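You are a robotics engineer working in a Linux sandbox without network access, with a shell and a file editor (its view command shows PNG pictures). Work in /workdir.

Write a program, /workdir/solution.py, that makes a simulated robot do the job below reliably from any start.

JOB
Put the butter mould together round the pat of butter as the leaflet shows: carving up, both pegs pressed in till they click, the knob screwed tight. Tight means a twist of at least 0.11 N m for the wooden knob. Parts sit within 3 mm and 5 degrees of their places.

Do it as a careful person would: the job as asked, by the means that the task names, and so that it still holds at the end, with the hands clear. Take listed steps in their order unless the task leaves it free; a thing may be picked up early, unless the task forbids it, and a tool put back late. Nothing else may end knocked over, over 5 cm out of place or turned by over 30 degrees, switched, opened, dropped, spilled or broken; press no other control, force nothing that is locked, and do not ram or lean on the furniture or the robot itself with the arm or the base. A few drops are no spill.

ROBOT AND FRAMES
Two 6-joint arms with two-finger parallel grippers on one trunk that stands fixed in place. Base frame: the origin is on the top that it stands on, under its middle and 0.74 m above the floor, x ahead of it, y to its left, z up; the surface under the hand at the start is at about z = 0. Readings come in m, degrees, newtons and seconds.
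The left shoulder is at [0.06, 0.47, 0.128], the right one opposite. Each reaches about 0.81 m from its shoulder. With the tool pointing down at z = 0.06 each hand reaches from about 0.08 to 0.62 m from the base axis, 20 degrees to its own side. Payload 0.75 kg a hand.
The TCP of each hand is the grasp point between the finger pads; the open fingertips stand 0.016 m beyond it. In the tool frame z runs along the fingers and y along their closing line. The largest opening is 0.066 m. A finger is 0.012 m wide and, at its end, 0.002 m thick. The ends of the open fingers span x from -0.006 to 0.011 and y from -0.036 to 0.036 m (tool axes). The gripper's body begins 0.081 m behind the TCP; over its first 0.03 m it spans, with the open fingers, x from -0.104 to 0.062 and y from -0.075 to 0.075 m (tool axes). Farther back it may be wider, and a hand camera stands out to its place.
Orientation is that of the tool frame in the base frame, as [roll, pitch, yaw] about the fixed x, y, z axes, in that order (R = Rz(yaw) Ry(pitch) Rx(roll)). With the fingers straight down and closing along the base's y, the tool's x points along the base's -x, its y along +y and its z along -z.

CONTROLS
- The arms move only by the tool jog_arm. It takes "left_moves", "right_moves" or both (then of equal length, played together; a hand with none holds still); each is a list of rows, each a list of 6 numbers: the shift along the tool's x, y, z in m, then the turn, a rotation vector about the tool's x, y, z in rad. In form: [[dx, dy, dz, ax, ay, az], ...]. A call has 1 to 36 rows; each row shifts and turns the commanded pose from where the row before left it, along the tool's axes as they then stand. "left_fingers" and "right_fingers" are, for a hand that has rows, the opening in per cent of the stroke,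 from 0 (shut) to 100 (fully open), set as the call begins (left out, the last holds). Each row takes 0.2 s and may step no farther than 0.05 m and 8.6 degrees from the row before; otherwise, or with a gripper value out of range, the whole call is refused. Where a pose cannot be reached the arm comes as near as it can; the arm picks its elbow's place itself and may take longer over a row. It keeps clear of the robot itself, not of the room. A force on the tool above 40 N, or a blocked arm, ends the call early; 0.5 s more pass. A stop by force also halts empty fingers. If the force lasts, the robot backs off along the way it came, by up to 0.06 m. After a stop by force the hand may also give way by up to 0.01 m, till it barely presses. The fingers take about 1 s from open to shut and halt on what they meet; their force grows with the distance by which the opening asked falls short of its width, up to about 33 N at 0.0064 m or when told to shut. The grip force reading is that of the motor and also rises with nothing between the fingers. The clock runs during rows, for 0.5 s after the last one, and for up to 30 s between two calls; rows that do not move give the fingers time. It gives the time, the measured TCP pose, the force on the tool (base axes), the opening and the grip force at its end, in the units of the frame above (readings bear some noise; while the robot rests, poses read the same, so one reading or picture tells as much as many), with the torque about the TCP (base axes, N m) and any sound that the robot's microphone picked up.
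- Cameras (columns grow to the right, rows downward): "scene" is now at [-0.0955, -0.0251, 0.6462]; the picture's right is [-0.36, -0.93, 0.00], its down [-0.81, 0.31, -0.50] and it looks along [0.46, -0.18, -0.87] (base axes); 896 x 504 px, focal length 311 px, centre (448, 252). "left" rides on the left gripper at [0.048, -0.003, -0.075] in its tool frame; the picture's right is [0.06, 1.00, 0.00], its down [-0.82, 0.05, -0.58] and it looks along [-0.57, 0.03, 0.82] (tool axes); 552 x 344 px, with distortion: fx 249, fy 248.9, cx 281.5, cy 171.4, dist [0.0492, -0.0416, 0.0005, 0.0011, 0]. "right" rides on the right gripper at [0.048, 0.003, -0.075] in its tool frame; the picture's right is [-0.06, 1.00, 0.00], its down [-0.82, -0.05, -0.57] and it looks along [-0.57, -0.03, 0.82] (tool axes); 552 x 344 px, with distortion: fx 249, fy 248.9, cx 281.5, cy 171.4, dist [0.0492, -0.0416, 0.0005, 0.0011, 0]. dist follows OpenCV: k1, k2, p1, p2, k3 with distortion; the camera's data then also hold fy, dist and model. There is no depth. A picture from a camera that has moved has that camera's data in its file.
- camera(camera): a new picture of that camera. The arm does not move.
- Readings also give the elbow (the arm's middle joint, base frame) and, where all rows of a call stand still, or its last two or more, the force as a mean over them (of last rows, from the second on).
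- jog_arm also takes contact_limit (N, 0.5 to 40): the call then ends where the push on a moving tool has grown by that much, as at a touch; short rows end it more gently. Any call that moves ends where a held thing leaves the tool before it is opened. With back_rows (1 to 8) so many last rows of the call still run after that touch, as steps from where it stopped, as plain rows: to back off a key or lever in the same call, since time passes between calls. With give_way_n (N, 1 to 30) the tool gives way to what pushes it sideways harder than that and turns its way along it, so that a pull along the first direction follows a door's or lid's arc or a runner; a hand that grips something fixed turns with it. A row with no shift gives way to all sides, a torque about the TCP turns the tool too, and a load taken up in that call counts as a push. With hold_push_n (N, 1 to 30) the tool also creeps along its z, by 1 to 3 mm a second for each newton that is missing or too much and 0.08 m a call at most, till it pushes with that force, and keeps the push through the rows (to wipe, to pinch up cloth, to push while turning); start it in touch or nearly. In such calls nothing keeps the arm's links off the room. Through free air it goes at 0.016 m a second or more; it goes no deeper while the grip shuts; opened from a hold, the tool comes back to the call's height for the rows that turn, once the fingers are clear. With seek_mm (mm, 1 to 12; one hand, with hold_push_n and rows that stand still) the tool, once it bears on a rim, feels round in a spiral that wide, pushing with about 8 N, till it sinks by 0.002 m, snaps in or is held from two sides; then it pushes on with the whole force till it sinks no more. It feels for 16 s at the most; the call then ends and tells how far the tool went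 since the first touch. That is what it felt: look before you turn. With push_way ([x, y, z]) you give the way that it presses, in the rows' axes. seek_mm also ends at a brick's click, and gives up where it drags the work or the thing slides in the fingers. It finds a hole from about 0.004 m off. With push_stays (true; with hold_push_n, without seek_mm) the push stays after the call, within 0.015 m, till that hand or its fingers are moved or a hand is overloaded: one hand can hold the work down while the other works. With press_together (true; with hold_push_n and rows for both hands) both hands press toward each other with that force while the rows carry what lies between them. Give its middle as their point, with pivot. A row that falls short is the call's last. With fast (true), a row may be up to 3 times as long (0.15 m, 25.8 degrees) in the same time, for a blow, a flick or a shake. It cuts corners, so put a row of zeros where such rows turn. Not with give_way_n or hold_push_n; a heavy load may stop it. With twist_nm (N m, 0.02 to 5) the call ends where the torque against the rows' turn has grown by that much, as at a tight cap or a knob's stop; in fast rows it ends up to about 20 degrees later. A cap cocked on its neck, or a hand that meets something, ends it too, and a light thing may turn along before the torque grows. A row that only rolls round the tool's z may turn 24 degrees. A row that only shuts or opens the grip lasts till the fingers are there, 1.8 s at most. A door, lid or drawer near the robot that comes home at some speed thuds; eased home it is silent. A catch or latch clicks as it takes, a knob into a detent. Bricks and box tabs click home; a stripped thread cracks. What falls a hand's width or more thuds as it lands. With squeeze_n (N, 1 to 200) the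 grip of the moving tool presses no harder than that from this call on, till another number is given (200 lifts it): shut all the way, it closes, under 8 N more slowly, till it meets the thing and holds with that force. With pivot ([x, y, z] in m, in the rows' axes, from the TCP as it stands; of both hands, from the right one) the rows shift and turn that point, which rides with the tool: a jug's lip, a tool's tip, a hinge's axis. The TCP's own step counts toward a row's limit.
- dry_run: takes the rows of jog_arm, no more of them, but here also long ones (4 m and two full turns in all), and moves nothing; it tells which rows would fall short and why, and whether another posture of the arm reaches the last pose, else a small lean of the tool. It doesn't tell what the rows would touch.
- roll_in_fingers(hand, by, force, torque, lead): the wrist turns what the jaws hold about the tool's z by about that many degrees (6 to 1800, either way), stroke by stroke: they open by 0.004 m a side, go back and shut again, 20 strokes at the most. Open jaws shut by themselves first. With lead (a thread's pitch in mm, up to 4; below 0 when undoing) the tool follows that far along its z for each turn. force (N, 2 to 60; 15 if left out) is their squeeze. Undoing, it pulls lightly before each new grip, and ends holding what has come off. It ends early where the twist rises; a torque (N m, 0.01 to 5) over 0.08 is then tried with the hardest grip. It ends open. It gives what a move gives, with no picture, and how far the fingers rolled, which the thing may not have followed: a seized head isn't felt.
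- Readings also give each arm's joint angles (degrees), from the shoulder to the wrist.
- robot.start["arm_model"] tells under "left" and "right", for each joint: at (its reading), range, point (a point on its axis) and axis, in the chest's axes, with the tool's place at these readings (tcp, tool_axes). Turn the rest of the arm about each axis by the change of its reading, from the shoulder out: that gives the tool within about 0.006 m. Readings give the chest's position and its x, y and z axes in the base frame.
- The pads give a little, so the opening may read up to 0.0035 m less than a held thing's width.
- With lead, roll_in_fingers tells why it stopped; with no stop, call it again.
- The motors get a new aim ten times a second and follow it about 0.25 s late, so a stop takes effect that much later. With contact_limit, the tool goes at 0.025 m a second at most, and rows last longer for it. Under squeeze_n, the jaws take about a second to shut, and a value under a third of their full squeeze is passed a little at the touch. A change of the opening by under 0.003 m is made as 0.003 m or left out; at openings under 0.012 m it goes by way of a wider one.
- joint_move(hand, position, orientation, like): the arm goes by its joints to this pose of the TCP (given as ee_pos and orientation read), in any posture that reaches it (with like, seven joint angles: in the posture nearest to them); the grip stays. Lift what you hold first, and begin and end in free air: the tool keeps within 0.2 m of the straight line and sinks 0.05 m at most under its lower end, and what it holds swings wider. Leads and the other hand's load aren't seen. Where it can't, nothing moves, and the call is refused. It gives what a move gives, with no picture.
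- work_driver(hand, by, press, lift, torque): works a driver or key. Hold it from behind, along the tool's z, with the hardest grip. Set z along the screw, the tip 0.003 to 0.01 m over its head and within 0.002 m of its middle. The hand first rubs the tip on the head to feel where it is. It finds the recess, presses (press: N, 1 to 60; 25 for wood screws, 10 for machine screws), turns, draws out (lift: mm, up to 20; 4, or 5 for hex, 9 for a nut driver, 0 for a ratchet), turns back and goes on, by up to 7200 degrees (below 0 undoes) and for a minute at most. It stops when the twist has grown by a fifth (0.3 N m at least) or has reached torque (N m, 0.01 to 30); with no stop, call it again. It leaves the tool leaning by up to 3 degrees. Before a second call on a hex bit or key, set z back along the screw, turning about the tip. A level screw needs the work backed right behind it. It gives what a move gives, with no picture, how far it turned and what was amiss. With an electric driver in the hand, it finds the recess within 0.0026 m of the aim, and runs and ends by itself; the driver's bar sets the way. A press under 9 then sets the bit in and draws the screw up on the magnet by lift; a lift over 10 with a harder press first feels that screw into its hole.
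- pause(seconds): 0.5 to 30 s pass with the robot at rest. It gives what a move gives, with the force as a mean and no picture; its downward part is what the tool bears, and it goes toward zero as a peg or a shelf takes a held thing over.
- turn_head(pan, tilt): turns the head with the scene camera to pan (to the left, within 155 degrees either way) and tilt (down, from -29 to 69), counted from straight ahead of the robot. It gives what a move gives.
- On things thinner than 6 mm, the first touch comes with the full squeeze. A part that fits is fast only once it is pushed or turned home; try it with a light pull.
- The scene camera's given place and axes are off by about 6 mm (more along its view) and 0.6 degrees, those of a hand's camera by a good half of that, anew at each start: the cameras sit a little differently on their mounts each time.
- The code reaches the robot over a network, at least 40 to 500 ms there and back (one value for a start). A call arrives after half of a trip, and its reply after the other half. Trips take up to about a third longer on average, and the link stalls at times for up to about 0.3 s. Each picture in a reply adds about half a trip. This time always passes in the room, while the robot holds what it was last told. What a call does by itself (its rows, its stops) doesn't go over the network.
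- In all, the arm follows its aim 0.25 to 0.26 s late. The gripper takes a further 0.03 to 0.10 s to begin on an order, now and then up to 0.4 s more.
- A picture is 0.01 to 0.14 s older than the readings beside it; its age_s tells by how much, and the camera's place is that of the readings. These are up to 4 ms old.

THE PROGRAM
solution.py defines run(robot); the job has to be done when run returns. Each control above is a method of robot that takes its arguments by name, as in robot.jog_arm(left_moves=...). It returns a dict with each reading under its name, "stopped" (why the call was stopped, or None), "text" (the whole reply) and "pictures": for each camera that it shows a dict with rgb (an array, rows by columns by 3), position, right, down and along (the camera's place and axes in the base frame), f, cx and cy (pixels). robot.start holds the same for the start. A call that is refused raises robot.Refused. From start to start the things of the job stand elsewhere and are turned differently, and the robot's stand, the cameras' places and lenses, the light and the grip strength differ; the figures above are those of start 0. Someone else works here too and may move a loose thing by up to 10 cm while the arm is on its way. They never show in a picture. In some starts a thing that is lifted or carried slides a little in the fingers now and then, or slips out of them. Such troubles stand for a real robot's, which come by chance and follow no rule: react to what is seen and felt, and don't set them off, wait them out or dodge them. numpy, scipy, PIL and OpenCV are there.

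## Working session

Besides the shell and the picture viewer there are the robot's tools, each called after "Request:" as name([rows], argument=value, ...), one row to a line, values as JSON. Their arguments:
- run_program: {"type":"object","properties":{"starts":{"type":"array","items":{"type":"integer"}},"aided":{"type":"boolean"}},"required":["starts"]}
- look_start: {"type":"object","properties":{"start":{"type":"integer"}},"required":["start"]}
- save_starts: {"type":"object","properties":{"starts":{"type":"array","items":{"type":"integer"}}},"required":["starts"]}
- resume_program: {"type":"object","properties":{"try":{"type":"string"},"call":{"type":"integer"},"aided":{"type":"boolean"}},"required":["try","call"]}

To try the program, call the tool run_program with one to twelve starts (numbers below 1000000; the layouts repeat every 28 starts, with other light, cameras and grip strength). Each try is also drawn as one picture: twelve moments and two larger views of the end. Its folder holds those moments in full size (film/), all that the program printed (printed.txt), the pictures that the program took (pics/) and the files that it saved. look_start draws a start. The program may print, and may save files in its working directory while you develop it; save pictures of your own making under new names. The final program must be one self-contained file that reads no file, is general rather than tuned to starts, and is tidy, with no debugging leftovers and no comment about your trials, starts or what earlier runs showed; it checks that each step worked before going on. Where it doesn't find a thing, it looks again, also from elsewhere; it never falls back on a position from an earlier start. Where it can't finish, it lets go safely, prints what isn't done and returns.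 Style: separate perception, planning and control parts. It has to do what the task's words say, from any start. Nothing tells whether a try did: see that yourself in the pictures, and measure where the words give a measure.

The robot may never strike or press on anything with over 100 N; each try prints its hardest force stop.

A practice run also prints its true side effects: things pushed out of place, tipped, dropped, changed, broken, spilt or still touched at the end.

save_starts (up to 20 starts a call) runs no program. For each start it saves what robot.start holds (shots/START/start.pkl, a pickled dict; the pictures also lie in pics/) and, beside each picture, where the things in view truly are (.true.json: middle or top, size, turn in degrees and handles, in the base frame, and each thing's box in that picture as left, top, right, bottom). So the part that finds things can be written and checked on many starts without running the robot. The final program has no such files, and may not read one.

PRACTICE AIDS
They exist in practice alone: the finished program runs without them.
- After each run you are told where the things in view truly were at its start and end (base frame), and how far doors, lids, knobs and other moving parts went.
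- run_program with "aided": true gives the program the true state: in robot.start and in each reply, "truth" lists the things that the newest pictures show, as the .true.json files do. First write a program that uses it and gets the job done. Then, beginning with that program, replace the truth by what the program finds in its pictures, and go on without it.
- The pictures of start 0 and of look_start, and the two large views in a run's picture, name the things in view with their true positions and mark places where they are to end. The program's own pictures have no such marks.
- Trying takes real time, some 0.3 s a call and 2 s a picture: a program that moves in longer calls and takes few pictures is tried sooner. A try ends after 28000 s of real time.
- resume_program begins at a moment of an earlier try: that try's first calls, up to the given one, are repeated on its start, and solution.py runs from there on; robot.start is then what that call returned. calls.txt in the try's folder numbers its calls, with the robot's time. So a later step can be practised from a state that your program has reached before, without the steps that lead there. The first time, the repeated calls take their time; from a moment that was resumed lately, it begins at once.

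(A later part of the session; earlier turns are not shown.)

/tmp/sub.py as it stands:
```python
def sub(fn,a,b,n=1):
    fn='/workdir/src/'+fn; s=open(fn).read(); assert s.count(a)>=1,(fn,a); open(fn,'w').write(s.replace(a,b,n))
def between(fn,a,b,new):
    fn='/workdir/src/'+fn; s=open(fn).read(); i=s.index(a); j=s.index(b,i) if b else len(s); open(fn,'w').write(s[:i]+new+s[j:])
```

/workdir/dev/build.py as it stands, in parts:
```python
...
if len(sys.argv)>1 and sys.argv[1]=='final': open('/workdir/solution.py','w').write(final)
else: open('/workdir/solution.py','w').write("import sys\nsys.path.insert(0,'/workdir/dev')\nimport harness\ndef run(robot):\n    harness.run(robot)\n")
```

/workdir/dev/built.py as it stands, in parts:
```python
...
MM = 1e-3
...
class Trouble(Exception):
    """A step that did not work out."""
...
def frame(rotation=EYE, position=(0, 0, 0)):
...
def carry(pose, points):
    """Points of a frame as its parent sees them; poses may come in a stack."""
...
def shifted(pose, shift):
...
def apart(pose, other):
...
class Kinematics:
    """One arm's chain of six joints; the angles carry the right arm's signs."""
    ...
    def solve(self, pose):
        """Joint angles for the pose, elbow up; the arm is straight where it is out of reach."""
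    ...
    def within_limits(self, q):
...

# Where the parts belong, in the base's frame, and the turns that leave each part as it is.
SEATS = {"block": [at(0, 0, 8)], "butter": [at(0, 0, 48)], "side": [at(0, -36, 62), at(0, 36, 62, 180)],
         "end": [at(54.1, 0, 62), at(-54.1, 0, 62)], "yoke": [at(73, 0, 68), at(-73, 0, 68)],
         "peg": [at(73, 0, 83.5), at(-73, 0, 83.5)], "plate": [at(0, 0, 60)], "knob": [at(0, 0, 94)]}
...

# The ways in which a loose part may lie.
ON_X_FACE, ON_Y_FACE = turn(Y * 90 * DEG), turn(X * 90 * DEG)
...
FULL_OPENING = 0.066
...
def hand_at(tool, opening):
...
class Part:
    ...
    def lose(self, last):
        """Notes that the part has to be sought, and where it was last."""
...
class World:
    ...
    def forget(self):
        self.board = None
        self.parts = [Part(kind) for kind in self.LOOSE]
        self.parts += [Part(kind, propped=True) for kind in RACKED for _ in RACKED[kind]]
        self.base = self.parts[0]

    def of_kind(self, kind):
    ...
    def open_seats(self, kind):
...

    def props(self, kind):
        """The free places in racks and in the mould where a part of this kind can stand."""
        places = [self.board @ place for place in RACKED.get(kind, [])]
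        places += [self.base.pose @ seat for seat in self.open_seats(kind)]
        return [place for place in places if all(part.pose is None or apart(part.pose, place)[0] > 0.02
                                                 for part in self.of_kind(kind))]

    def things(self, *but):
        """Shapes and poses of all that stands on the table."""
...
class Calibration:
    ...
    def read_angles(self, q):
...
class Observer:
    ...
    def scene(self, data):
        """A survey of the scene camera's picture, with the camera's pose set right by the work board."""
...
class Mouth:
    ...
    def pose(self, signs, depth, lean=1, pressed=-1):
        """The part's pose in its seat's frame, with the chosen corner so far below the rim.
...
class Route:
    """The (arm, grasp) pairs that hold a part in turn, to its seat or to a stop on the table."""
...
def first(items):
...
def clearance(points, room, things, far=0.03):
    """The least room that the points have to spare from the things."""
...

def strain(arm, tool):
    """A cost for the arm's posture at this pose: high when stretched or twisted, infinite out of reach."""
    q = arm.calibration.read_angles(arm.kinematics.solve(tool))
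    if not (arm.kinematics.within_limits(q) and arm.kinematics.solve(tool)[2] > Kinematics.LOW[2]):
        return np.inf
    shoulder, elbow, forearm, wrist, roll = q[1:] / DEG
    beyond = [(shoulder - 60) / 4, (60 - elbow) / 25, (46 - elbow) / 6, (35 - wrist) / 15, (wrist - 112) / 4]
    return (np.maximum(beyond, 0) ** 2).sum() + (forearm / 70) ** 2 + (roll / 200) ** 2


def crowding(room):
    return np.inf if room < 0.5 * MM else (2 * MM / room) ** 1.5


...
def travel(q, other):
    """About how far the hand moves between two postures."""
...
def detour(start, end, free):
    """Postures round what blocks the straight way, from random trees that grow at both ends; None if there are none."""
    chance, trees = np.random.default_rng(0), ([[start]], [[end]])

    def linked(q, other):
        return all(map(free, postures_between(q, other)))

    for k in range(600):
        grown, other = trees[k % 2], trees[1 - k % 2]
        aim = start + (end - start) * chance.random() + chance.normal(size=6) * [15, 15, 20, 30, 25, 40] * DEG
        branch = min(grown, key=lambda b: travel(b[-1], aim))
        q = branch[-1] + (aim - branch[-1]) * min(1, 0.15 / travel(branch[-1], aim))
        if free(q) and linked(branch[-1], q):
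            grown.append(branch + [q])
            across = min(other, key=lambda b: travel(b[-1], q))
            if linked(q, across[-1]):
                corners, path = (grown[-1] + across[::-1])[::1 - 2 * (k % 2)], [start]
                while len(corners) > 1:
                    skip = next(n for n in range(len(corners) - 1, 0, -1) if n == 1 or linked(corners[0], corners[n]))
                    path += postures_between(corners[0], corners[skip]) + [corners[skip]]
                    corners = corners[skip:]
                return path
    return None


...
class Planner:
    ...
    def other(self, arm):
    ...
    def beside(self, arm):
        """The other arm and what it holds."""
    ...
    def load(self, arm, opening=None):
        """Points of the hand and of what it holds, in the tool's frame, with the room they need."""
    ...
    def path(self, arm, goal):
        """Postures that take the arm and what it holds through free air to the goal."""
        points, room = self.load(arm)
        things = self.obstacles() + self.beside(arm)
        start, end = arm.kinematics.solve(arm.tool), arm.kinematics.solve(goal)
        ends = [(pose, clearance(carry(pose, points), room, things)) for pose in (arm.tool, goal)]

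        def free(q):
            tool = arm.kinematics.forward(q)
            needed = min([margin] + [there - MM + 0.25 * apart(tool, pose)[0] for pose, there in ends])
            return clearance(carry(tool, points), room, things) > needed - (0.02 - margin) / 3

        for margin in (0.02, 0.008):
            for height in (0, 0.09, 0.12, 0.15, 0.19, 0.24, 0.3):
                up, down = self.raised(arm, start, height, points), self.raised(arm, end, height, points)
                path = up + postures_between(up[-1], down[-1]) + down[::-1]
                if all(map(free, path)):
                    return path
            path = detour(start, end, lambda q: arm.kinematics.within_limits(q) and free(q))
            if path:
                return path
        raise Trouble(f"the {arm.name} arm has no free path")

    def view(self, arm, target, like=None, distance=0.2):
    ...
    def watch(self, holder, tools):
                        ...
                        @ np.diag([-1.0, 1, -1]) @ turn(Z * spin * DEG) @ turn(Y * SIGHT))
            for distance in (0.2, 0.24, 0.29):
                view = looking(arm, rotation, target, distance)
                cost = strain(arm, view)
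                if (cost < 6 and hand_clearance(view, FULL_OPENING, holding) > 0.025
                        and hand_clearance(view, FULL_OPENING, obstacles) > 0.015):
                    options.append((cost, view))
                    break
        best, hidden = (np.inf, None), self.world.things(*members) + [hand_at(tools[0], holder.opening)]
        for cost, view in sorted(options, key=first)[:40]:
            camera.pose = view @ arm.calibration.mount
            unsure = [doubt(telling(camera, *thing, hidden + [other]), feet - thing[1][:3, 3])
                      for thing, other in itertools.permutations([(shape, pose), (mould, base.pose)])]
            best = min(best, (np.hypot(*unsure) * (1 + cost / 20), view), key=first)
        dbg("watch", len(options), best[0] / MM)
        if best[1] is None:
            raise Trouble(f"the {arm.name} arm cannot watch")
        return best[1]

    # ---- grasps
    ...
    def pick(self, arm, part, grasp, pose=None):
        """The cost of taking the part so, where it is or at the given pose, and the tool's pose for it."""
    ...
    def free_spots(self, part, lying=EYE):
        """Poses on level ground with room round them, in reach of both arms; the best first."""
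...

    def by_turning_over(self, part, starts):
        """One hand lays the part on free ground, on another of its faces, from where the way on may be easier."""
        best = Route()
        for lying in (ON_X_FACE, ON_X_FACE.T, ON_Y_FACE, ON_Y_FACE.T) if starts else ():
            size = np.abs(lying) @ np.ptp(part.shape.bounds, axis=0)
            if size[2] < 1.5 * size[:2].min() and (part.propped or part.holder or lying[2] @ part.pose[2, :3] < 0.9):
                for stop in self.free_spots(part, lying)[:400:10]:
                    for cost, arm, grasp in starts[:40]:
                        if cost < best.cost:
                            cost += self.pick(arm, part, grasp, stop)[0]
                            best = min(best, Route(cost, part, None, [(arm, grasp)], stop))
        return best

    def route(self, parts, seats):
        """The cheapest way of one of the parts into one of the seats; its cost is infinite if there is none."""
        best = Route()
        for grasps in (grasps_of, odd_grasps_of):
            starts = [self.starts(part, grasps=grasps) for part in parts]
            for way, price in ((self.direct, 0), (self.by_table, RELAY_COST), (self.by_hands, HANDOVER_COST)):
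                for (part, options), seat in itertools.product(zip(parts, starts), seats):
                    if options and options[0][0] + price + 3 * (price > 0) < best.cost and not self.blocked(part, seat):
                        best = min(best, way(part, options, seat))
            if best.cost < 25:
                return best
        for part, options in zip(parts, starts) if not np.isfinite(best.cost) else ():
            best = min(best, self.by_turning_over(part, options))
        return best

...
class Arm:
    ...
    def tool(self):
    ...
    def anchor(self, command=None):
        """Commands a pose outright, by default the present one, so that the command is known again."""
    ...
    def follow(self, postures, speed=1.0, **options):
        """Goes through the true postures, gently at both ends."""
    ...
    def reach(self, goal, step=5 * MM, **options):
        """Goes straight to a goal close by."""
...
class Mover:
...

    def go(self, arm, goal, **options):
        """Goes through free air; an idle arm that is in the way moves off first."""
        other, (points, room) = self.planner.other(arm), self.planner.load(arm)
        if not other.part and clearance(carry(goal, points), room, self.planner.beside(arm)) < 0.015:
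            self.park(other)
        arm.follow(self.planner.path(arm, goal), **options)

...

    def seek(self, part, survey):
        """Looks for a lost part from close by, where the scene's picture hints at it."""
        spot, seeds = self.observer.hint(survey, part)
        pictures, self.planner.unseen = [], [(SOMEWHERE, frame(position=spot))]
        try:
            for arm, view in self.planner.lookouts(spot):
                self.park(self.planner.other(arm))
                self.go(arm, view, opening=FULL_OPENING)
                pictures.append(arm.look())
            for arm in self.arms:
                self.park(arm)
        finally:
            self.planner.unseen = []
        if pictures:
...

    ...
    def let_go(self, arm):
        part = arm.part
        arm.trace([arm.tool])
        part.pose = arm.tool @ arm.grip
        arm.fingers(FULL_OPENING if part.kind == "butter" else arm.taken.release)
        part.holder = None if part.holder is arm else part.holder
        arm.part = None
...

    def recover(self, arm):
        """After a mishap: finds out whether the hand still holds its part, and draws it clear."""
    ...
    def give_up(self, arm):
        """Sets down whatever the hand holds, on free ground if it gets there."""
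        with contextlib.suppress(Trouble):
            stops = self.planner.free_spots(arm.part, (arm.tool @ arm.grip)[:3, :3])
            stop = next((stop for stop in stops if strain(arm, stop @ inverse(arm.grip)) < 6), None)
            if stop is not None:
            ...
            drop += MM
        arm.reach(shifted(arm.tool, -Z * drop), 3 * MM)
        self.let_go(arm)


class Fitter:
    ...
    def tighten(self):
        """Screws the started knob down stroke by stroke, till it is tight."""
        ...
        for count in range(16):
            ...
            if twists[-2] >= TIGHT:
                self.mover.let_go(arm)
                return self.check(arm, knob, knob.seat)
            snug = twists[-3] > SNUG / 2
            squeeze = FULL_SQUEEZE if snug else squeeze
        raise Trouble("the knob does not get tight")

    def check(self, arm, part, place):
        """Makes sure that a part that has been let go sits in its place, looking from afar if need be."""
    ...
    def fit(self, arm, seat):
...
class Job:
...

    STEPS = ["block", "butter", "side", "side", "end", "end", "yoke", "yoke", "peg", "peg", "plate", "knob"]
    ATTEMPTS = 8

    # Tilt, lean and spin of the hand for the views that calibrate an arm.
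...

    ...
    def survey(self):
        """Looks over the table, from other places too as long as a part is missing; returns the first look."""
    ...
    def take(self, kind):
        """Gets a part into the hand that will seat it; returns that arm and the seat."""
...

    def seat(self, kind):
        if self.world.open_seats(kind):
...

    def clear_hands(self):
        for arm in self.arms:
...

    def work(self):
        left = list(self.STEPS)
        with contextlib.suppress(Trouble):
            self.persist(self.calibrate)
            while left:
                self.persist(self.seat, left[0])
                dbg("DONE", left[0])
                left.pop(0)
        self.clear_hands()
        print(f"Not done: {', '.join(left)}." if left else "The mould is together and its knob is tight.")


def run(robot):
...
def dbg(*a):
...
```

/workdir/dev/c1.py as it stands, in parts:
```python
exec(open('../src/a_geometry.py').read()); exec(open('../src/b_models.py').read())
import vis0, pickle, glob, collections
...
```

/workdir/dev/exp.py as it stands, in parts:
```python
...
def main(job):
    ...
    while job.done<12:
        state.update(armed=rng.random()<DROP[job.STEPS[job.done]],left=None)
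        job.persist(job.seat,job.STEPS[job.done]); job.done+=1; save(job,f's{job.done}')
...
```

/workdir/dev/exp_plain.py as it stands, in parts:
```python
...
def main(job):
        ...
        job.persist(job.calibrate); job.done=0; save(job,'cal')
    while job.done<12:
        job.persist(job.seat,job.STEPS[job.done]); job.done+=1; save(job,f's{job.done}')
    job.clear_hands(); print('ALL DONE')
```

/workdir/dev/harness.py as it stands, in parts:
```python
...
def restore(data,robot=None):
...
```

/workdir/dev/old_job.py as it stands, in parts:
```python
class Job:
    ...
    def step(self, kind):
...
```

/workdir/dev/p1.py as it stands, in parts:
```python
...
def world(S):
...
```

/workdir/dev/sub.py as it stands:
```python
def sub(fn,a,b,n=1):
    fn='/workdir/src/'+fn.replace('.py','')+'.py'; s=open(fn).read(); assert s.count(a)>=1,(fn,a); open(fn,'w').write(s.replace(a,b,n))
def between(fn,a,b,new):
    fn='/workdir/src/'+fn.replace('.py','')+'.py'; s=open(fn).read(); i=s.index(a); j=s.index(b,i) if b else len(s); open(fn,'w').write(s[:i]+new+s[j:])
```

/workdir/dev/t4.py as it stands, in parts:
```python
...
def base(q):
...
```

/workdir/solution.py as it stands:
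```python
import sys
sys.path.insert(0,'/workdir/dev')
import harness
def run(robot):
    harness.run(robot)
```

```bash
cd /workdir; cp -r src /tmp/src_bak_054; cat > /tmp/e1.py <<'E'
exec(open('/workdir/dev/sub.py').read())
# A: pole
sub('f_planning','''    q = arm.calibration.read_angles(arm.kinematics.solve(tool))
    if not (arm.kinematics.within_limits(q) and arm.kinematics.solve(tool)[2] > Kinematics.LOW[2]):
        return np.inf
''','''    true = arm.kinematics.solve(tool)
    q = arm.calibration.read_angles(true)
    if not (arm.kinematics.within_limits(q) and true[2] > Kinematics.LOW[2]) or at_pole(arm, tool):
        return np.inf
''')
sub('f_planning','''def strain(arm, tool):''','''def at_pole(arm, tool):
    """Whether the wrist, with the tool at this pose, is close to the camera's pole or beyond it."""
    x, y, _ = tool[:3, 3] - tool[:3, 2] * Kinematics.HAND
    return x < 0.1 and y * np.sign(arm.kinematics.shoulder[1]) < 0.1


def strain(arm, tool):''')
# B: path returns None
sub('f_planning','''"""Postures that take the arm and what it holds through free air to the goal."""''','''"""Postures that take the arm and what it holds through free air to the goal; None if there are none."""''')
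sub('f_planning','''        raise Trouble(f"the {arm.name} arm has no free path")
''','''        return None
''')
sub('f_planning','''def strain(arm, tool):''','''def rest_of(arm):
    """The pose in which an arm is out of the other's way and out of the scene's picture."""
    return frame(np.diag([-1.0, 1, -1]), [0.3, arm.kinematics.shoulder[1], 0.27])


def strain(arm, tool):''')
between('h_job','''    def go(self, arm, goal, **options):''','''    def seek(self''','''    def travel(self, arm, goal, **options):
        path = self.planner.path(arm, goal)
        if path is None:
            raise Trouble(f"the {arm.name} arm has no free path")
        arm.follow(path, **options)

    def go(self, arm, goal, **options):
        """Goes through free air; an idle arm that is in the way moves off first."""
        other, (points, room) = self.planner.other(arm), self.planner.load(arm)
        if not other.part and apart(other.tool, rest_of(other))[0] > 0.03:
            crowded = clearance(carry(goal, points), room, self.planner.beside(arm)) < 0.015
            if crowded or self.planner.path(arm, goal) is None:
                self.travel(other, rest_of(other))
        self.travel(arm, goal, **options)

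    def park(self, arm):
        if apart(arm.tool, rest_of(arm))[0] < 0.03:
            return
        if self.world.board is None:
            arm.anchor()
            arm.follow(np.linspace(arm.kinematics.solve(arm.tool), arm.kinematics.solve(rest_of(arm)), 10))
        else:
            self.go(arm, rest_of(arm))

''')
# C: watch with a path
sub('f_planning','''        best, hidden = (np.inf, None), self.world.things(*members) + [hand_at(tools[0], holder.opening)]
''','''        rated, hidden = [], self.world.things(*members) + [hand_at(tools[0], holder.opening)]
''')
sub('f_planning','''            best = min(best, (np.hypot(*unsure) * (1 + cost / 20), view), key=first)
        dbg("watch", len(options), best[0] / MM)
        if best[1] is None:
            raise Trouble(f"the {arm.name} arm cannot watch")
        return best[1]
''','''            rated.append((np.hypot(*unsure) * (1 + cost / 20), view))
        dbg("watch", len(options), min([np.inf] + [score for score, _ in rated]) / MM)
        for _, view in sorted(rated, key=first)[:6]:
            if self.path(arm, view):
                return view
        raise Trouble(f"the {arm.name} arm cannot watch")
''')
# D: turning over
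between('f_planning','''    def by_turning_over(self''','''    def route(self''','''    def by_turning_over(self, part, starts):
        """One hand lays the part on free ground, on another face if it can, from where the way on may be easier."""
        faces = [lying for lying in (ON_X_FACE, ON_X_FACE.T, ON_Y_FACE, ON_Y_FACE.T) if steady(part.shape, lying)
                 and (part.propped or part.holder or lying[2] @ part.pose[2, :3] < 0.9)]
        best = Route()
        for lying, price in [(lying, 0) for lying in faces] + [(part.pose[:3, :3], 50)]:
            for stop in self.free_spots(part, lying)[:400:10] if starts and price < best.cost else ():
                for cost, arm, grasp in starts:
                    if cost + price < best.cost:
                        cost += price + self.pick(arm, part, grasp, stop)[0]
                        best = min(best, Route(cost, part, None, [(arm, grasp)], stop))
        return best

''')
sub('f_planning','''def crowding(room):''','''def steady(shape, lying):
    """Whether the shape does not topple when it lies so."""
    size = np.abs(lying) @ np.ptp(shape.bounds, axis=0)
    return size[2] < 1.5 * size[:2].min()


def crowding(room):''')
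E
python /tmp/e1.py; python dev/build.py; python dev/lint.py; cat > /tmp/t2.py <<'E'
exec(open('/workdir/dev/load.py').read()); import harness,built
from built import *
for run,kind in (('054_start114','knob'),('054_start115','side')):
    n,snap=pickle.load(open(f'runs/{run}/ck_last.pkl','rb')); job=harness.restore(snap)
    pl=job.planner; part=[p for p in job.world.of_kind(kind) if p.seat is None and p.doubts][0]; part.pose=part.last; part.doubts=0
    t=time.time(); r=pl.route([part],job.world.open_seats(kind)); print(r.cost,time.time()-t,r.stop,[(a.name,g.tool[:3,2]) for a,g in r.holds])
E
python /tmp/t2.py
```

```text
undefined set()
unused set()
long [] 2582
5.283000692579004 69.8385534286499 [[ 0.5  -0.   -0.87  0.23]
 [ 0.87  0.    0.5   0.25]
 [ 0.   -1.    0.    0.03]
 [ 0.    0.    0.    1.  ]] [('left', array([0.84, 0.  , 0.55]))]
51.46220326433193 14.143202066421509 [[-0.54  0.8   0.27  0.15]
 [-0.83 -0.46 -0.31  0.19]
 [-0.12 -0.39  0.91  0.08]
 [ 0.    0.    0.    1.  ]] [('right', array([-0.34,  0.  , -0.94]))]
```

```bash
cd /workdir; cat > /tmp/e2.py <<'E'
exec(open('/workdir/dev/sub.py').read())
sub('d_world','''    def props(self, kind):''','''    def unsecured(self):
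        """The seated parts that a knock may shift, since no later part holds them yet."""
        return [part for kind, holder in HELD_BY.items() for part in self.of_kind(kind) if part.seat is not None
                and all(other.seat is None or apart(other.seat, part.seat)[0] > 0.1 for other in self.of_kind(holder))]

    def undone(self):
        """The kinds of part that are still to be fitted, in the leaflet's order."""
        return [kind for kind in SEATS if self.open_seats(kind) or kind == "knob" and not self.tight]

    def props(self, kind):''')
sub('d_world','''        self.board = None
        self.parts =''','''        self.board, self.tight = None, False
        self.parts =''')
sub('b_models','''# Where the parts belong, in the base's frame, and the turns that leave each part as it is.''','''# Where the parts belong, in the base's frame and in the leaflet's order, and the turns that leave each as it is.''')
sub('b_models','''# The ways in which a loose part may lie.''','''# The later parts that keep a seated part from being knocked out of its place.
HELD_BY = {"block": "butter", "butter": "end", "side": "end", "yoke": "peg"}

# The ways in which a loose part may lie.''')
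sub('h_job','''        arm.reach(shifted(arm.tool, -Z * drop), 3 * MM)
        self.let_go(arm)
''','''        arm.reach(shifted(arm.tool, -Z * drop), 3 * MM)
        self.let_go(arm)
        part.lose(part.pose)
''')
sub('h_job','''        with contextlib.suppress(Trouble):
            stops = self.planner.free_spots(arm.part, (arm.tool @ arm.grip)[:3, :3])
''','''        part = arm.part
        with contextlib.suppress(Trouble):
            stops = self.planner.free_spots(part, (arm.tool @ arm.grip)[:3, :3])
''')
sub('h_job','''                self.mover.let_go(arm)
                return self.check(arm, knob, knob.seat)
''','''                self.mover.let_go(arm)
                self.check(arm, knob, knob.seat)
                self.world.tight = True
                return
''')
sub('h_job','''    STEPS = ["block", "butter", "side", "side", "end", "end", "yoke", "yoke", "peg", "peg", "plate", "knob"]
    ATTEMPTS = 8
''','''    # How many steps are taken at the most, and how often each is attempted.
    STEPS, ATTEMPTS = 16, 9
''')
between('h_job','''    def seat(self, kind):''','''    def clear_hands(self):''','''    def step(self):
        """Fits the next part."""
        kind = self.world.undone()[0]
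        if self.world.open_seats(kind):
            self.fitter.fit(*self.take(kind))
        if kind == "knob":
            self.fitter.tighten()
        dbg("DONE", kind)

    def start_over(self):
        """Puts down what the hands hold, and looks whether a seated part has been knocked out of its place."""
        for arm in self.arms:
            if arm.part:
                self.mover.give_up(arm)
        for part in self.world.unsecured():
            self.survey()
            arm = min(self.arms, key=lambda arm: np.linalg.norm(arm.kinematics.shoulder - part.pose[:3, 3]))
            self.mover.go(arm, self.planner.view(arm, part.pose[:3, 3]), opening=FULL_OPENING)
            try:
                self.fitter.check(arm, part, part.seat)
            except Trouble:
                if self.world.base.doubts:
                    raise
                part.seat = None
                part.lose(part.pose)

    def persist(self, action):
        """Does something; takes it up afresh after a mishap, and starts over at every third of the same sort."""
        mishaps = []
        while len(mishaps) < self.ATTEMPTS:
            try:
                for arm in self.arms if mishaps else ():
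                    self.mover.recover(arm)
                if mishaps and mishaps.count(mishaps[-1]) % 3 == 0:
                    self.start_over()
                return action()
            except (Trouble, self.robot.Refused) as trouble:
                print(f"Mishap: {trouble}.")
                dbg("MISHAP", trouble)
                mishaps.append(str(trouble))
        raise Trouble("too many mishaps")

''')
between('h_job','''    def work(self):''','''def run(robot):''','''    def work(self):
        with contextlib.suppress(Trouble):
            self.persist(self.calibrate)
            for _ in range(self.STEPS):
                if self.world.undone():
                    self.persist(self.step)
        self.clear_hands()
        undone = self.world.undone()
        print(f"Not done: {', '.join(undone)}." if undone else "The mould is together and its knob is tight.")


''')
E
python /tmp/e2.py; python dev/build.py; python dev/lint.py
python - <<'E'
for f in ('plain','drop'):
    p=f'/workdir/dev/exp_{f}.py'; s=open(p).read()
    s=s.replace("while job.done<12:","job.world.__dict__.setdefault('tight',False)\n    while job.world.undone() and job.done<18:").replace("job.persist(job.seat,job.STEPS[job.done])","job.persist(job.step)").replace("DROP[job.STEPS[job.done]]","DROP[job.world.undone()[0]]")
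    open(p,'w').write(s)
E
cat dev/exp_plain.py; python - <<'E'
import pickle
for r in ('112','114','115','116'): print(r,pickle.load(open(f'/workdir/runs/054_start{r}/ck_last.pkl','rb'))[0])
E
```

```text
undefined set()
unused set()
long [] 2621
from built import *
import built,harness,time,pickle
from harness import save
S=spread(1,1)
RESUME=None
def main(job):
    if not hasattr(job,'done'):
        job.persist(job.calibrate); job.done=0; save(job,'cal')
    job.world.__dict__.setdefault('tight',False)
    while job.world.undone() and job.done<18:
        job.persist(job.step); job.done+=1; save(job,f's{job.done}')
    job.clear_hands(); print('ALL DONE')
112 905
114 1029
115 407
116 221
```

```bash
cd /workdir; sed "s/^RESUME=None/RESUME=('054_start115','last')/" dev/exp_plain.py > dev/exp.py; grep RESUME dev/exp.py; tail -2 runs/054_start115/calls.txt
```

```text
RESUME=('054_start115','last')
406 1060.9 s jog_arm
407 1061.7 s joint_move
```

Request:
resume_program(try="054_start115", call=407)

```text
start 115: the program ran to its end; ended at 2366 s after 677 calls; force stops 0; side effects: none; picture: runs/055_start115/film.png
truly, at the start (base frame, m): butter mould base middle [0.31, 0.021, 0.022], turned -90.0 degrees; carved print block middle [0.179, 0.133, 0.013], turned 8.0 degrees; butter pat middle [0.376, 0.221, 0.034], turned -90.0 degrees; grooved side board middle [0.417, -0.214, 0.052], turned -90.0 degrees; grooved side board middle [0.481, -0.214, 0.052], turned -90.0 degrees; end board middle [0.289, -0.14, 0.043], turned -90.0 degrees; end board middle [0.289, -0.188, 0.043], turned -90.0 degrees; clamp yoke middle [0.236, -0.385, 0.017], turned -121.0 degrees; clamp yoke middle [0.195, -0.191, 0.017], turned 164.0 degrees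; press plate middle [0.48, 0.107, 0.022], turned -4.0 degrees; locking peg middle [0.46, 0.049, 0.06], turned -90.0 degrees; locking peg middle [0.46, -0.007, 0.06], turned -90.0 degrees; wooden knob middle [0.44, 0.308, 0.028], turned 132.0 degrees; work board middle [0.375, 0.021, 0.024], turned -90.0 degrees; butter mould leaflet middle [0.654, 0.274, 0.133], turned -90.0 degrees
truly, at the end (base frame, m): butter mould base middle [0.308, 0.022, 0.022], turned -90.0 degrees; butter pat middle [0.307, 0.021, 0.06], turned -90.0 degrees; grooved side board middle [0.272, 0.023, 0.058], turned -91.0 degrees; grooved side board middle [0.344, 0.022, 0.058], turned 89.0 degrees; end board middle [0.309, 0.077, 0.063], turned 89.0 degrees; end board middle [0.308, -0.032, 0.063], turned -91.0 degrees; clamp yoke middle [0.309, 0.096, 0.083], turned 89.0 degrees; clamp yoke middle [0.307, -0.05, 0.083], turned 89.0 degrees; press plate middle [0.308, 0.023, 0.09], turned 88.0 degrees; locking peg middle [0.309, 0.096, 0.068], turned -103.0 degrees; locking peg middle [0.307, -0.05, 0.068], turned -126.0 degrees; wooden knob middle [0.308, 0.023, 0.11], turned 45.0 degrees; butter mould leaflet middle [0.654, 0.274, 0.133], turned -90.0 degrees
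Mishap: the side is not where it was.
Mishap: the side is not where it was.
ALL DONE
[last call 1084 real 954]
```

```bash
cd /workdir; grep -E "MISHAP|EVENT|ROUTE|FOUND|put down" runs/055_start115/dbg.txt | head -12; sed "s/^RESUME=None/RESUME=('054_start112','last')/" dev/exp_plain.py > dev/exp.py
```

```text
428 FOUND side 0.79 [ 509.54 -215.07   91.26] [-0.12 -0.39  0.91]
428 ROUTE side 51.8 right -0.94 True
447 put down [ 0.53  1.14 -1.63  0.01 -0.05  0.07]
454 ROUTE side 2.51 right -0.94 False
457 MISHAP the side is not where it was
464 ROUTE side 2.59 right -0.94 False
467 MISHAP the side is not where it was
493 FOUND side 0.8 [196.18  -1.49   5.37] [-0. -1.  0.]
493 ROUTE side 23.25 left 0.00 right -0.94 False
566 ROUTE end 0.63 right -1.00 False
608 ROUTE end 3.08 right -0.87 False
652 ROUTE yoke 1.82 right -1.00 False
```

Request:
resume_program(try="054_start112", call=905)

```text
start 112: the program ran to its end; ended at 2504 s after 266 calls; force stops 0; side effects: none; picture: runs/056_start112/film.png
truly, at the start (base frame, m): butter mould base middle [0.315, -0.06, 0.022], turned -90.0 degrees; carved print block middle [0.235, 0.264, 0.018], turned 169.0 degrees; butter pat middle [0.385, 0.116, 0.034], turned 1.0 degrees; grooved side board middle [0.423, -0.295, 0.052], turned -90.0 degrees; grooved side board middle [0.487, -0.295, 0.052], turned -90.0 degrees; end board middle [0.295, -0.221, 0.043], turned -90.0 degrees; end board middle [0.295, -0.269, 0.043], turned -90.0 degrees; clamp yoke middle [0.19, -0.256, 0.023], turned 128.0 degrees; clamp yoke middle [0.272, -0.431, 0.029], turned 172.0 degrees; press plate middle [0.48, 0.14, 0.022], turned -90.0 degrees; locking peg middle [0.465, -0.032, 0.06], turned -90.0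 degrees; locking peg middle [0.465, -0.088, 0.06], turned -90.0 degrees; wooden knob middle [0.401, 0.306, 0.028], turned -9.0 degrees; work board middle [0.38, -0.06, 0.024], turned -90.0 degrees; butter mould leaflet middle [0.645, 0.21, 0.133], turned -90.0 degrees
truly, at the end (base frame, m): butter mould base middle [0.314, -0.063, 0.022], turned -90.0 degrees; grooved side board middle [0.278, -0.063, 0.058], turned -91.0 degrees; grooved side board middle [0.35, -0.063, 0.058], turned 89.0 degrees; end board middle [0.314, -0.009, 0.063], turned -90.0 degrees; end board middle [0.313, -0.117, 0.063], turned -90.0 degrees; clamp yoke middle [0.313, -0.136, 0.083], turned 89.0 degrees; clamp yoke middle [0.315, 0.01, 0.083], turned 89.0 degrees; press plate middle [0.314, -0.064, 0.09], turned -92.0 degrees; locking peg middle [0.314, -0.136, 0.068], turned -101.0 degrees; locking peg middle [0.314, 0.01, 0.068], turned 176.0 degrees; wooden knob middle [0.314, -0.064, 0.11], turned -175.0 degrees
Mishap: the peg did not stay in the fingers.
ALL DONE
[last call 1171 real 371]
```

```bash
cd /workdir; grep -E "MISHAP|EVENT|ROUTE|FOUND|put down|SEATED" runs/056_start112/dbg.txt | head -14;  sed "s/^RESUME=None/RESUME=('054_start114','last')/" dev/exp_plain.py > dev/exp.py
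```

```text
0 ROUTE peg 1.1 left -0.70 False
909 MISHAP the peg did not stay in the fingers
937 FOUND peg 0.69 [452.34   2.08  57.25] [-0.97  0.21  0.07]
937 ROUTE peg 3.31 left -0.77 False
979 EVENT jog_arm None snap
982 SEATED peg [-0.29  1.56  0.34 -0.62  0.01 -0.1 ] [0.3  1.58 0.44]
988 ROUTE plate 7.92 left -0.98 False
1026 SEATED plate [ 0.24 -0.55  3.94  0.63 -0.22  0.  ] [0.24 0.55 4.44]
1032 ROUTE knob 8.41 left -1.00 True
1052 put down [-0.2  -0.36  0.94 -0.01  0.14 -0.06]
1059 ROUTE knob 0.15 right -1.00 False
1154 EVENT jog_arm stopped in row 5 (right hand): the torque grew by the amount asked; the commanded pose is now the measured one None
1165 SEATED knob [-1.03  0.16 -2.2  -0.35  0.07  0.57] [1.21 0.35 2.31]
```

Request:
resume_program(try="054_start114", call=1029)

```text
start 114: the program ran to its end; ended at 2948 s after 185 calls; force stops 1, the hardest at 50 N; side effects: none; picture: runs/057_start114/film.png
truly, at the start (base frame, m): butter mould base middle [0.255, 0.034, 0.022], turned -90.0 degrees; carved print block middle [0.212, 0.266, 0.018], turned 29.0 degrees; butter pat middle [0.383, -0.053, 0.032], turned -15.0 degrees; grooved side board middle [0.363, -0.201, 0.052], turned -90.0 degrees; grooved side board middle [0.427, -0.201, 0.052], turned -90.0 degrees; end board middle [0.235, -0.127, 0.043], turned -90.0 degrees; end board middle [0.235, -0.175, 0.043], turned -90.0 degrees; clamp yoke middle [0.138, -0.03, 0.023], turned -137.0 degrees; clamp yoke middle [0.123, -0.195, 0.023], turned 53.0 degrees; press plate middle [0.336, 0.238, 0.024], turned 53.0 degrees; locking peg middle [0.405, 0.062, 0.06], turned -90.0 degrees; locking peg middle [0.405, 0.006, 0.06], turned -90.0 degrees; wooden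 knob middle [0.405, 0.362, 0.028], turned -38.0 degrees; work board middle [0.32, 0.034, 0.024], turned -90.0 degrees; butter mould leaflet middle [0.601, 0.306, 0.133], turned -90.0 degrees
truly, at the end (base frame, m): butter mould base middle [0.257, 0.031, 0.022], turned -90.0 degrees; carved print block middle [0.256, 0.032, 0.034], turned -90.0 degrees; grooved side board middle [0.221, 0.032, 0.058], turned -91.0 degrees; grooved side board middle [0.293, 0.031, 0.058], turned 89.0 degrees; end board middle [0.257, 0.086, 0.063], turned 90.0 degrees; end board middle [0.237, -0.176, 0.05], turned -89.0 degrees; clamp yoke middle [0.258, 0.105, 0.083], turned -91.0 degrees; clamp yoke middle [0.256, -0.041, 0.083], turned -91.0 degrees; press plate middle [0.257, 0.032, 0.09], turned 88.0 degrees; locking peg middle [0.257, 0.105, 0.068], turned -88.0 degrees; locking peg middle [0.256, -0.041, 0.068], turned -100.0 degrees; wooden knob middle [0.257, 0.032, 0.11], turned 25.0 degrees; butter mould leaflet middle [0.601, 0.306, 0.133], turned -90.0 degrees
ALL DONE
[last call 1214 real 325]
```

```bash
cd /workdir; grep -n -E "MISHAP|EVENT|ROUTE|FOUND|put down|SEATED|DROPPED|hint" runs/054_start114/dbg.txt | cut -c1-200 | sed -n 5,50p; grep -E "EVENT|MISHAP|ROUTE" runs/057_start114/dbg.txt | cut -c1-200
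```

```text
144:133 ROUTE side 0.61 right -1.00 False
189:172 SEATED side [-0.27  0.23 -0.04  0.13 -0.03 -0.18] [0.29 0.51 0.1 ]
197:178 ROUTE side 1.82 right -0.94 False
208:194 DROPPED side [ 427.42 -205.85  112.74]
209:194 MISHAP dropped on purpose
215:201 hint side [ 440. -180.   40.]
268:222 FOUND side 0.79 [ 428.33 -203.4    87.35] [ 0. -0.  1.]
269:222 ROUTE side 1.99 right -0.98 False
342:282 SEATED side [-0.85 -0.27 -0.34 -0.07  0.03 -0.09] [0.86 0.42 0.39]
350:288 ROUTE end 0.68 right -1.00 False
362:305 DROPPED end [ 234.08 -179.94  153.64]
363:305 MISHAP dropped on purpose
369:311 hint end [ 245. -155.   40.]
395:331 FOUND end 0.84 [ 236.16 -146.29   76.5 ] [-0.54  0.    0.84]
396:331 ROUTE end 7.87 right -1.00 False
399:334 MISHAP the end cannot be gripped as planned
405:340 ROUTE end 9.7 right -0.98 False
408:343 MISHAP the end cannot be gripped as planned
414:349 ROUTE end 23.81 right -0.62 left -0.98 False
465:402 SEATED end [-0.33 -0.32 -0.79  0.21  0.28  0.14] [0.41 0.33 0.93]
473:408 ROUTE end 1.06 right -1.00 False
485:422 MISHAP the fingers did not close on the end as they should
492:429 hint end [ 235. -165.   40.]
518:448 FOUND end 0.72 [ 237.46 -120.6    31.29] [ 1.  0. -0.]
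519:448 ROUTE end 24.86 right 0.00 left -0.77 False
571:501 SEATED end [ 0.46  0.84 -0.   -0.06  0.42 -0.14] [0.55 0.85 0.07]
579:507 ROUTE yoke 1.92 left -1.00 False
640:554 SEATED yoke [-0.18  0.41  0.05 -0.06 -0.29 -0.01] [0.19 0.41 0.15]
647:560 ROUTE yoke 1.99 right -1.00 False
706:605 SEATED yoke [ 0.28  0.53 -0.03 -0.03  0.94 -0.16] [0.43 0.55 0.19]
712:611 ROUTE peg 0.46 left -0.98 False
722:627 DROPPED peg [397.78  62.19 223.07]
723:627 MISHAP dropped on purpose
727:633 hint peg [445.  65.  40.]
780:652 FOUND peg 0.76 [407.2   59.3  108.32] [0.01 0.   1.  ]
781:652 ROUTE peg 0.47 left -0.98 False
820:694 EVENT jog_arm None snap
825:697 SEATED peg [ 1.02  0.84  0.94 -0.36  0.44  0.04] [1.03 0.85 1.04]
831:703 ROUTE peg 0.76 left -0.94 False
873:748 EVENT jog_arm None snap
878:751 SEATED peg [ 1.12  1.54  0.74 -1.04  0.07 -0.  ] [1.12 1.54 0.9 ]
884:757 ROUTE plate 3.46 left -1.00 False
896:773 EVENT jog_arm None thud
897:775 DROPPED plate [331.67 179.45 176.68]
898:775 MISHAP dropped on purpose
901:781 hint plate [320. 220.  40.]
1051 ROUTE knob 5.27 left 0.55 True
1075 ROUTE knob 13.25 left -0.64 True
1101 ROUTE knob 0.22 left -1.00 False
1198 EVENT jog_arm stopped in row 4 (left hand): the torque grew by the amount asked; the commanded pose is now the measured one None
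```

```bash
cd /workdir; sed -n 414,572p runs/054_start114/dbg.txt | grep -v -E "fuse|polished|search|align|anchored|settle" | cut -c1-150; grep camera runs/054_start114/calls.txt | awk '$1>345 && $1<505 {printf "%s ", $1}'
```

```text
349 ROUTE end 23.81 right -0.62 left -0.98 False
352 spot end 0.84 165 [ 1.38  1.52  1.29  0.51  0.01 -0.01]
355 spot end 0.82 101 [ 6.08  0.37  0.38 -1.09  0.36 -0.05]
357 spot end 0.82 114 [-5.65  0.13 -1.46 -0.44 -0.36  0.01]
359 shut 7.0 miss [-0.68  0.72  0.26  0.17  2.55 -4.14]
361 held 0.89 65 [ 0.78  2.97 -0.21 -1.26 -0.02  4.05]
365 held 0.84 66 [-0.49  0.26  1.43 -0.09 -0.61  0.44]
368 spot end 0.95 162 [-0.31 -1.95  2.71  0.72 -0.4   0.  ]
370 spot end 0.93 155 [-0.14  0.28  0.41  0.01 -0.   -0.  ]
372 shut 6.7 miss [ 0.54  0.27  0.39  0.19 -0.12  0.01]
378 held 0.92 114 [ 0.39  0.65 -0.53 -0.1  -0.01 -0.02]
380 watch 42 1.63
384 fits 0.76/647 0.82/115 0.79/687 0.89/118
384 base [ 0.13 -1.02  0.4   0.29  0.27 -0.28]
384 grip [-0.16  0.11 -0.18 -0.29  0.23 -0.52]
384 stands [17.24 -1.89 78.82  3.89 18.09  1.9 ]
387 fits 0.77/622 0.81/115 0.78/628 0.85/165
387 base [ 0.17  0.07 -0.09  0.01 -0.05  0.02]
387 grip [ 0.02 -0.02  0.07 -0.1  -0.04 -0.01]
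387 stands [15.75 -2.58 68.12  4.01 18.09  1.49]
393 fits 0.74/502 0.83/111 0.78/565 0.79/176
393 base [ 0.01  0.26  0.02  0.01 -0.06  0.05]
393 grip [ 0.58 -0.1  -0.1  -0.05 -0.12  0.49]
393 stands [15.17 -3.23 57.91  3.2  14.34  0.32]
393 sunk 4.98 of 5.0
396 fits 0.77/510 0.88/99 0.76/658 0.79/129
396 base [ 0.15  0.21 -0.27 -0.12 -0.04  0.11]
396 grip [-0.11  0.11  0.26  0.43 -0.41  0.26]
396 stands [ 0.32  0.36 46.99 -0.23  0.04 -0.13]
396 sunk 14.87 of 14.0
402 fits 0.74/439 0.95/103 0.68/771 0.89/93
402 base [ 0.07 -0.18  0.62  0.07 -0.08  0.13]
402 SEATED end [-0.33 -0.32 -0.79  0.21  0.28  0.14] [0.41 0.33 0.93]
402 [ck s5 call 402 t=949 real 1646 robot 391 cpu 276]
408 confirm plate 1.25 [-0.33 -0.    0.14  0.08 -0.19 -0.01]
408 confirm yoke 0.84 [ 0.62 -1.16  0.13  0.25 -0.54 -0.33]
408 confirm yoke 0.74 [-0.12  0.28 -0.04  0.06  0.06  0.51]
408 confirm knob 0.71 [-0.38  0.05 -0.01 -0.04 -0.08 -0.  ]
408 ROUTE end 1.06 right -1.00 False
411 spot end 0.42 102 [-7.43 -6.05 -0.06  0.04  0.04 -0.07]
414 spot end 0.46 101 [-2.81  1.78 -0.11  0.02 -1.66  1.51]
418 spot end 0.34 144 [-2.87  0.35 -0.    0.13 -1.53  1.15]
421 shut 0.0 miss [-0.    0.22  0.29 -0.05  0.28  0.17]
422 MISHAP the fingers did not close on the end as they should
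429 confirm plate 1.26 [-0.14 -0.1   0.11  0.11 -0.07  0.1 ]
429 confirm yoke 0.86 [ 0.8  -1.23  0.15  0.28 -0.52 -0.18]
429 confirm yoke 0.76 [ 0.01  0.05 -0.02  0.01  0.04  0.19]
429 confirm knob 0.68 [-0.41 -0.12 -0.01 -0.04 -0.05 -0.  ]
429 confirm end 0.44 [-3.33 -4.45  0.    0.02 -0.26 -2.97]
429 hint end [ 235. -165.   40.]
448 merits [0.72 0.41 0.46] [0.42 0.34 0.31]
448 FOUND end 0.72 [ 237.46 -120.6    31.29] [ 1.  0. -0.]
448 ROUTE end 24.86 right 0.00 left -0.77 False
451 spot end 0.86 181 [-1.96 -0.68  1.35 -0.35  0.57  0.03]
454 spot end 0.96 120 [ 0.27  0.05 -0.58  0.24 -0.09  0.04]
458 spot end 0.89 124 [ 3.03  0.32 -0.69 -0.16  0.2  -0.02]
460 shut 60.7 miss [ 1.07 -0.46 -0.39  0.03  0.07  0.18]
462 held 0.98 93 [ 2.33  0.13  1.55 -0.15 -0.27 -0.2 ]
465 held 0.92 92 [ 0.5  -0.47 -1.   -0.1   0.3  -0.06]
468 spot end 0.94 146 [ 1.93 -3.85 -1.09 -0.24 -0.64 -0.13]
470 spot end 0.93 143 [-0.68  1.91  1.85  0.14  0.13 -0.08]
472 shut 7.0 miss [-0.5  -0.82 -0.48  0.16 -0.02 -0.02]
478 held 0.93 65 [ 0.6   0.6   2.93 -0.01  4.34  0.04]
480 watch 38 0.98
484 fits 0.81/381 0.83/68 0.67/937 0.82/142
484 base [-0.4   0.04 -0.19  0.21  0.26  0.12]
484 grip [ 0.22 -0.   -5.24 -0.74 -4.25 -0.1 ]
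484 stands [-18.22  -1.13  82.52   0.29 -17.7    2.65]
487 fits 0.73/435 0.87/68 0.64/917 0.79/209
487 base [-0.24 -0.16  0.22 -0.1   0.   -0.11]
487 grip [ 0.07  0.14  0.11 -0.22  0.23 -0.1 ]
487 stands [-16.53   2.1   66.62  -4.34 -17.68   1.73]
492 fits 0.73/422 0.87/68 0.58/926 0.72/219
492 base [ 0.18  0.37 -0.07 -0.05 -0.15  0.12]
492 grip [-0.22 -0.05  0.23  0.31 -0.06  0.  ]
492 stands [-16.05   3.17  59.9   -3.13 -14.87   0.57]
492 sunk 2.87 of 5.0
495 fits 0.75/421 0.90/70 0.63/1018 0.72/179
495 base [-0.05  0.06 -0.24  0.03  0.16 -0.19]
495 grip [-0.14 -0.21  0.03  0.42 -0.16 -0.01]
495 stands [-0.31 -0.31 48.15  0.27 -0.19 -0.05]
495 sunk 13.67 of 14.0
501 fits 0.83/425 0.89/92 0.68/996 0.86/87
501 base [-0.08  0.46  0.21 -0.    0.02  0.03]
501 SEATED end [ 0.46  0.84 -0.   -0.06  0.42 -0.14] [0.55 0.85 0.07]
501 [ck s6 call 501 t=1161 real 1879 robot 497 cpu 316]
349 352 355 357 361 365 368 370 378 383 384 386 387 392 393 395 396 401 402 408 411 414 418 429 432 435 440 443 446 451 454 458 462 465 468 470 478 483 484 486 487 491 492 494 495 500 501 
```

```bash
cd /workdir; ls runs/054_start114/pics | grep scene.png | tail -2; ls runs/057_start114/pics | grep scene.png; python - <<'E'
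import cv2,glob,numpy as np
a=sorted(glob.glob('/workdir/runs/054_start114/pics/*scene.png'),key=lambda f:int(f.split('/')[-1].split('_')[0]))[-1]
b=sorted(glob.glob('/workdir/runs/057_start114/pics/*scene.png'),key=lambda f:int(f.split('/')[-1].split('_')[0]))[-1]
print(a,b)
cv2.imwrite('/tmp/a.png',np.vstack([cv2.resize(cv2.imread(f)[130:400,230:680],None,fx=2.2,fy=2.2,interpolation=cv2.INTER_CUBIC) for f in (a,b)]))
E
```

```text
966_scene.png
990_scene.png
1098_scene.png
1143_scene.png
1169_scene.png
/workdir/runs/054_start114/pics/1062_scene.png /workdir/runs/057_start114/pics/1169_scene.png
```

View /tmp/a.png

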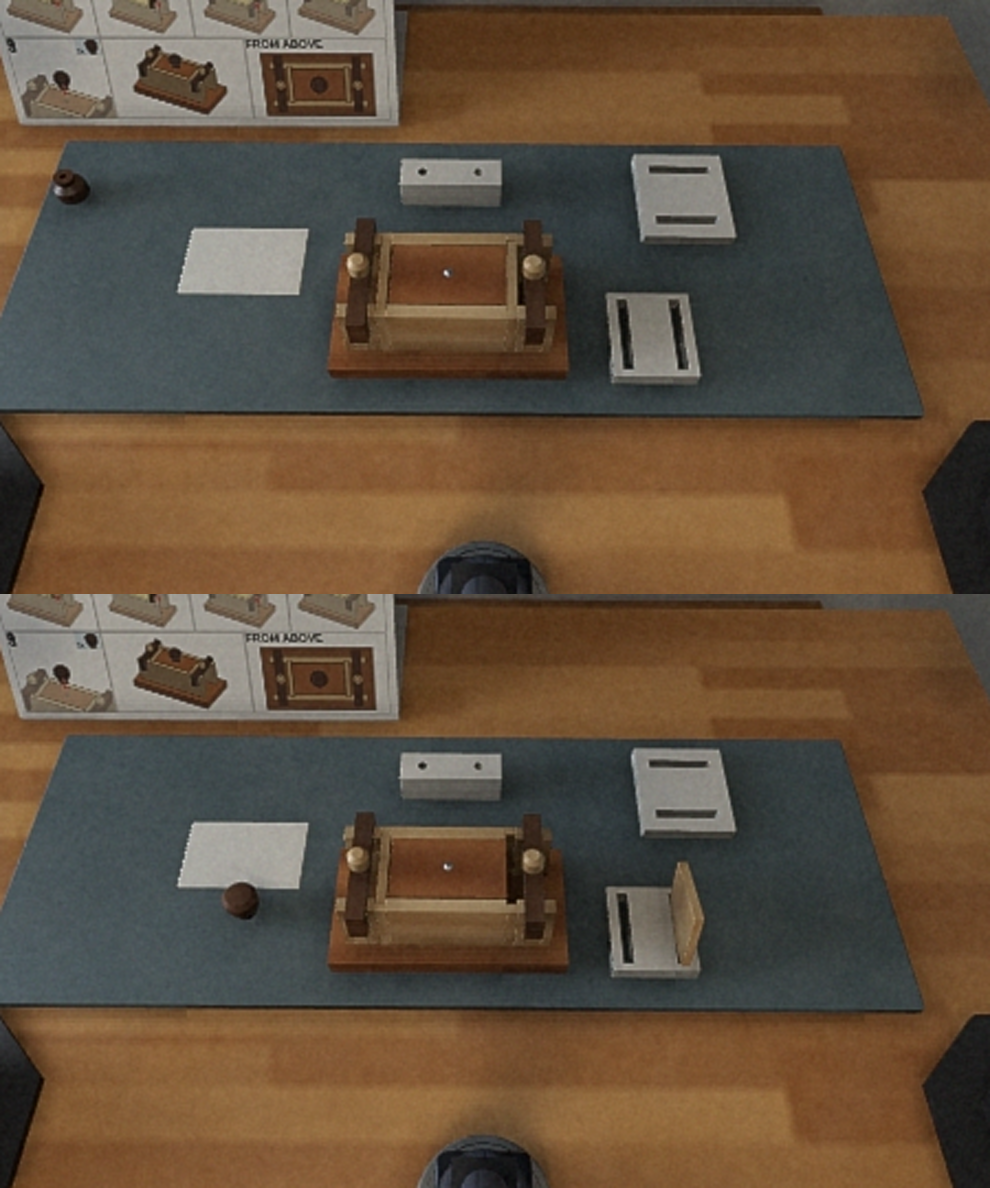

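```bash
cd /workdir; cp dev/exp_plain.py dev/exp.py; python dev/build.py
```

```text
(no output)
```

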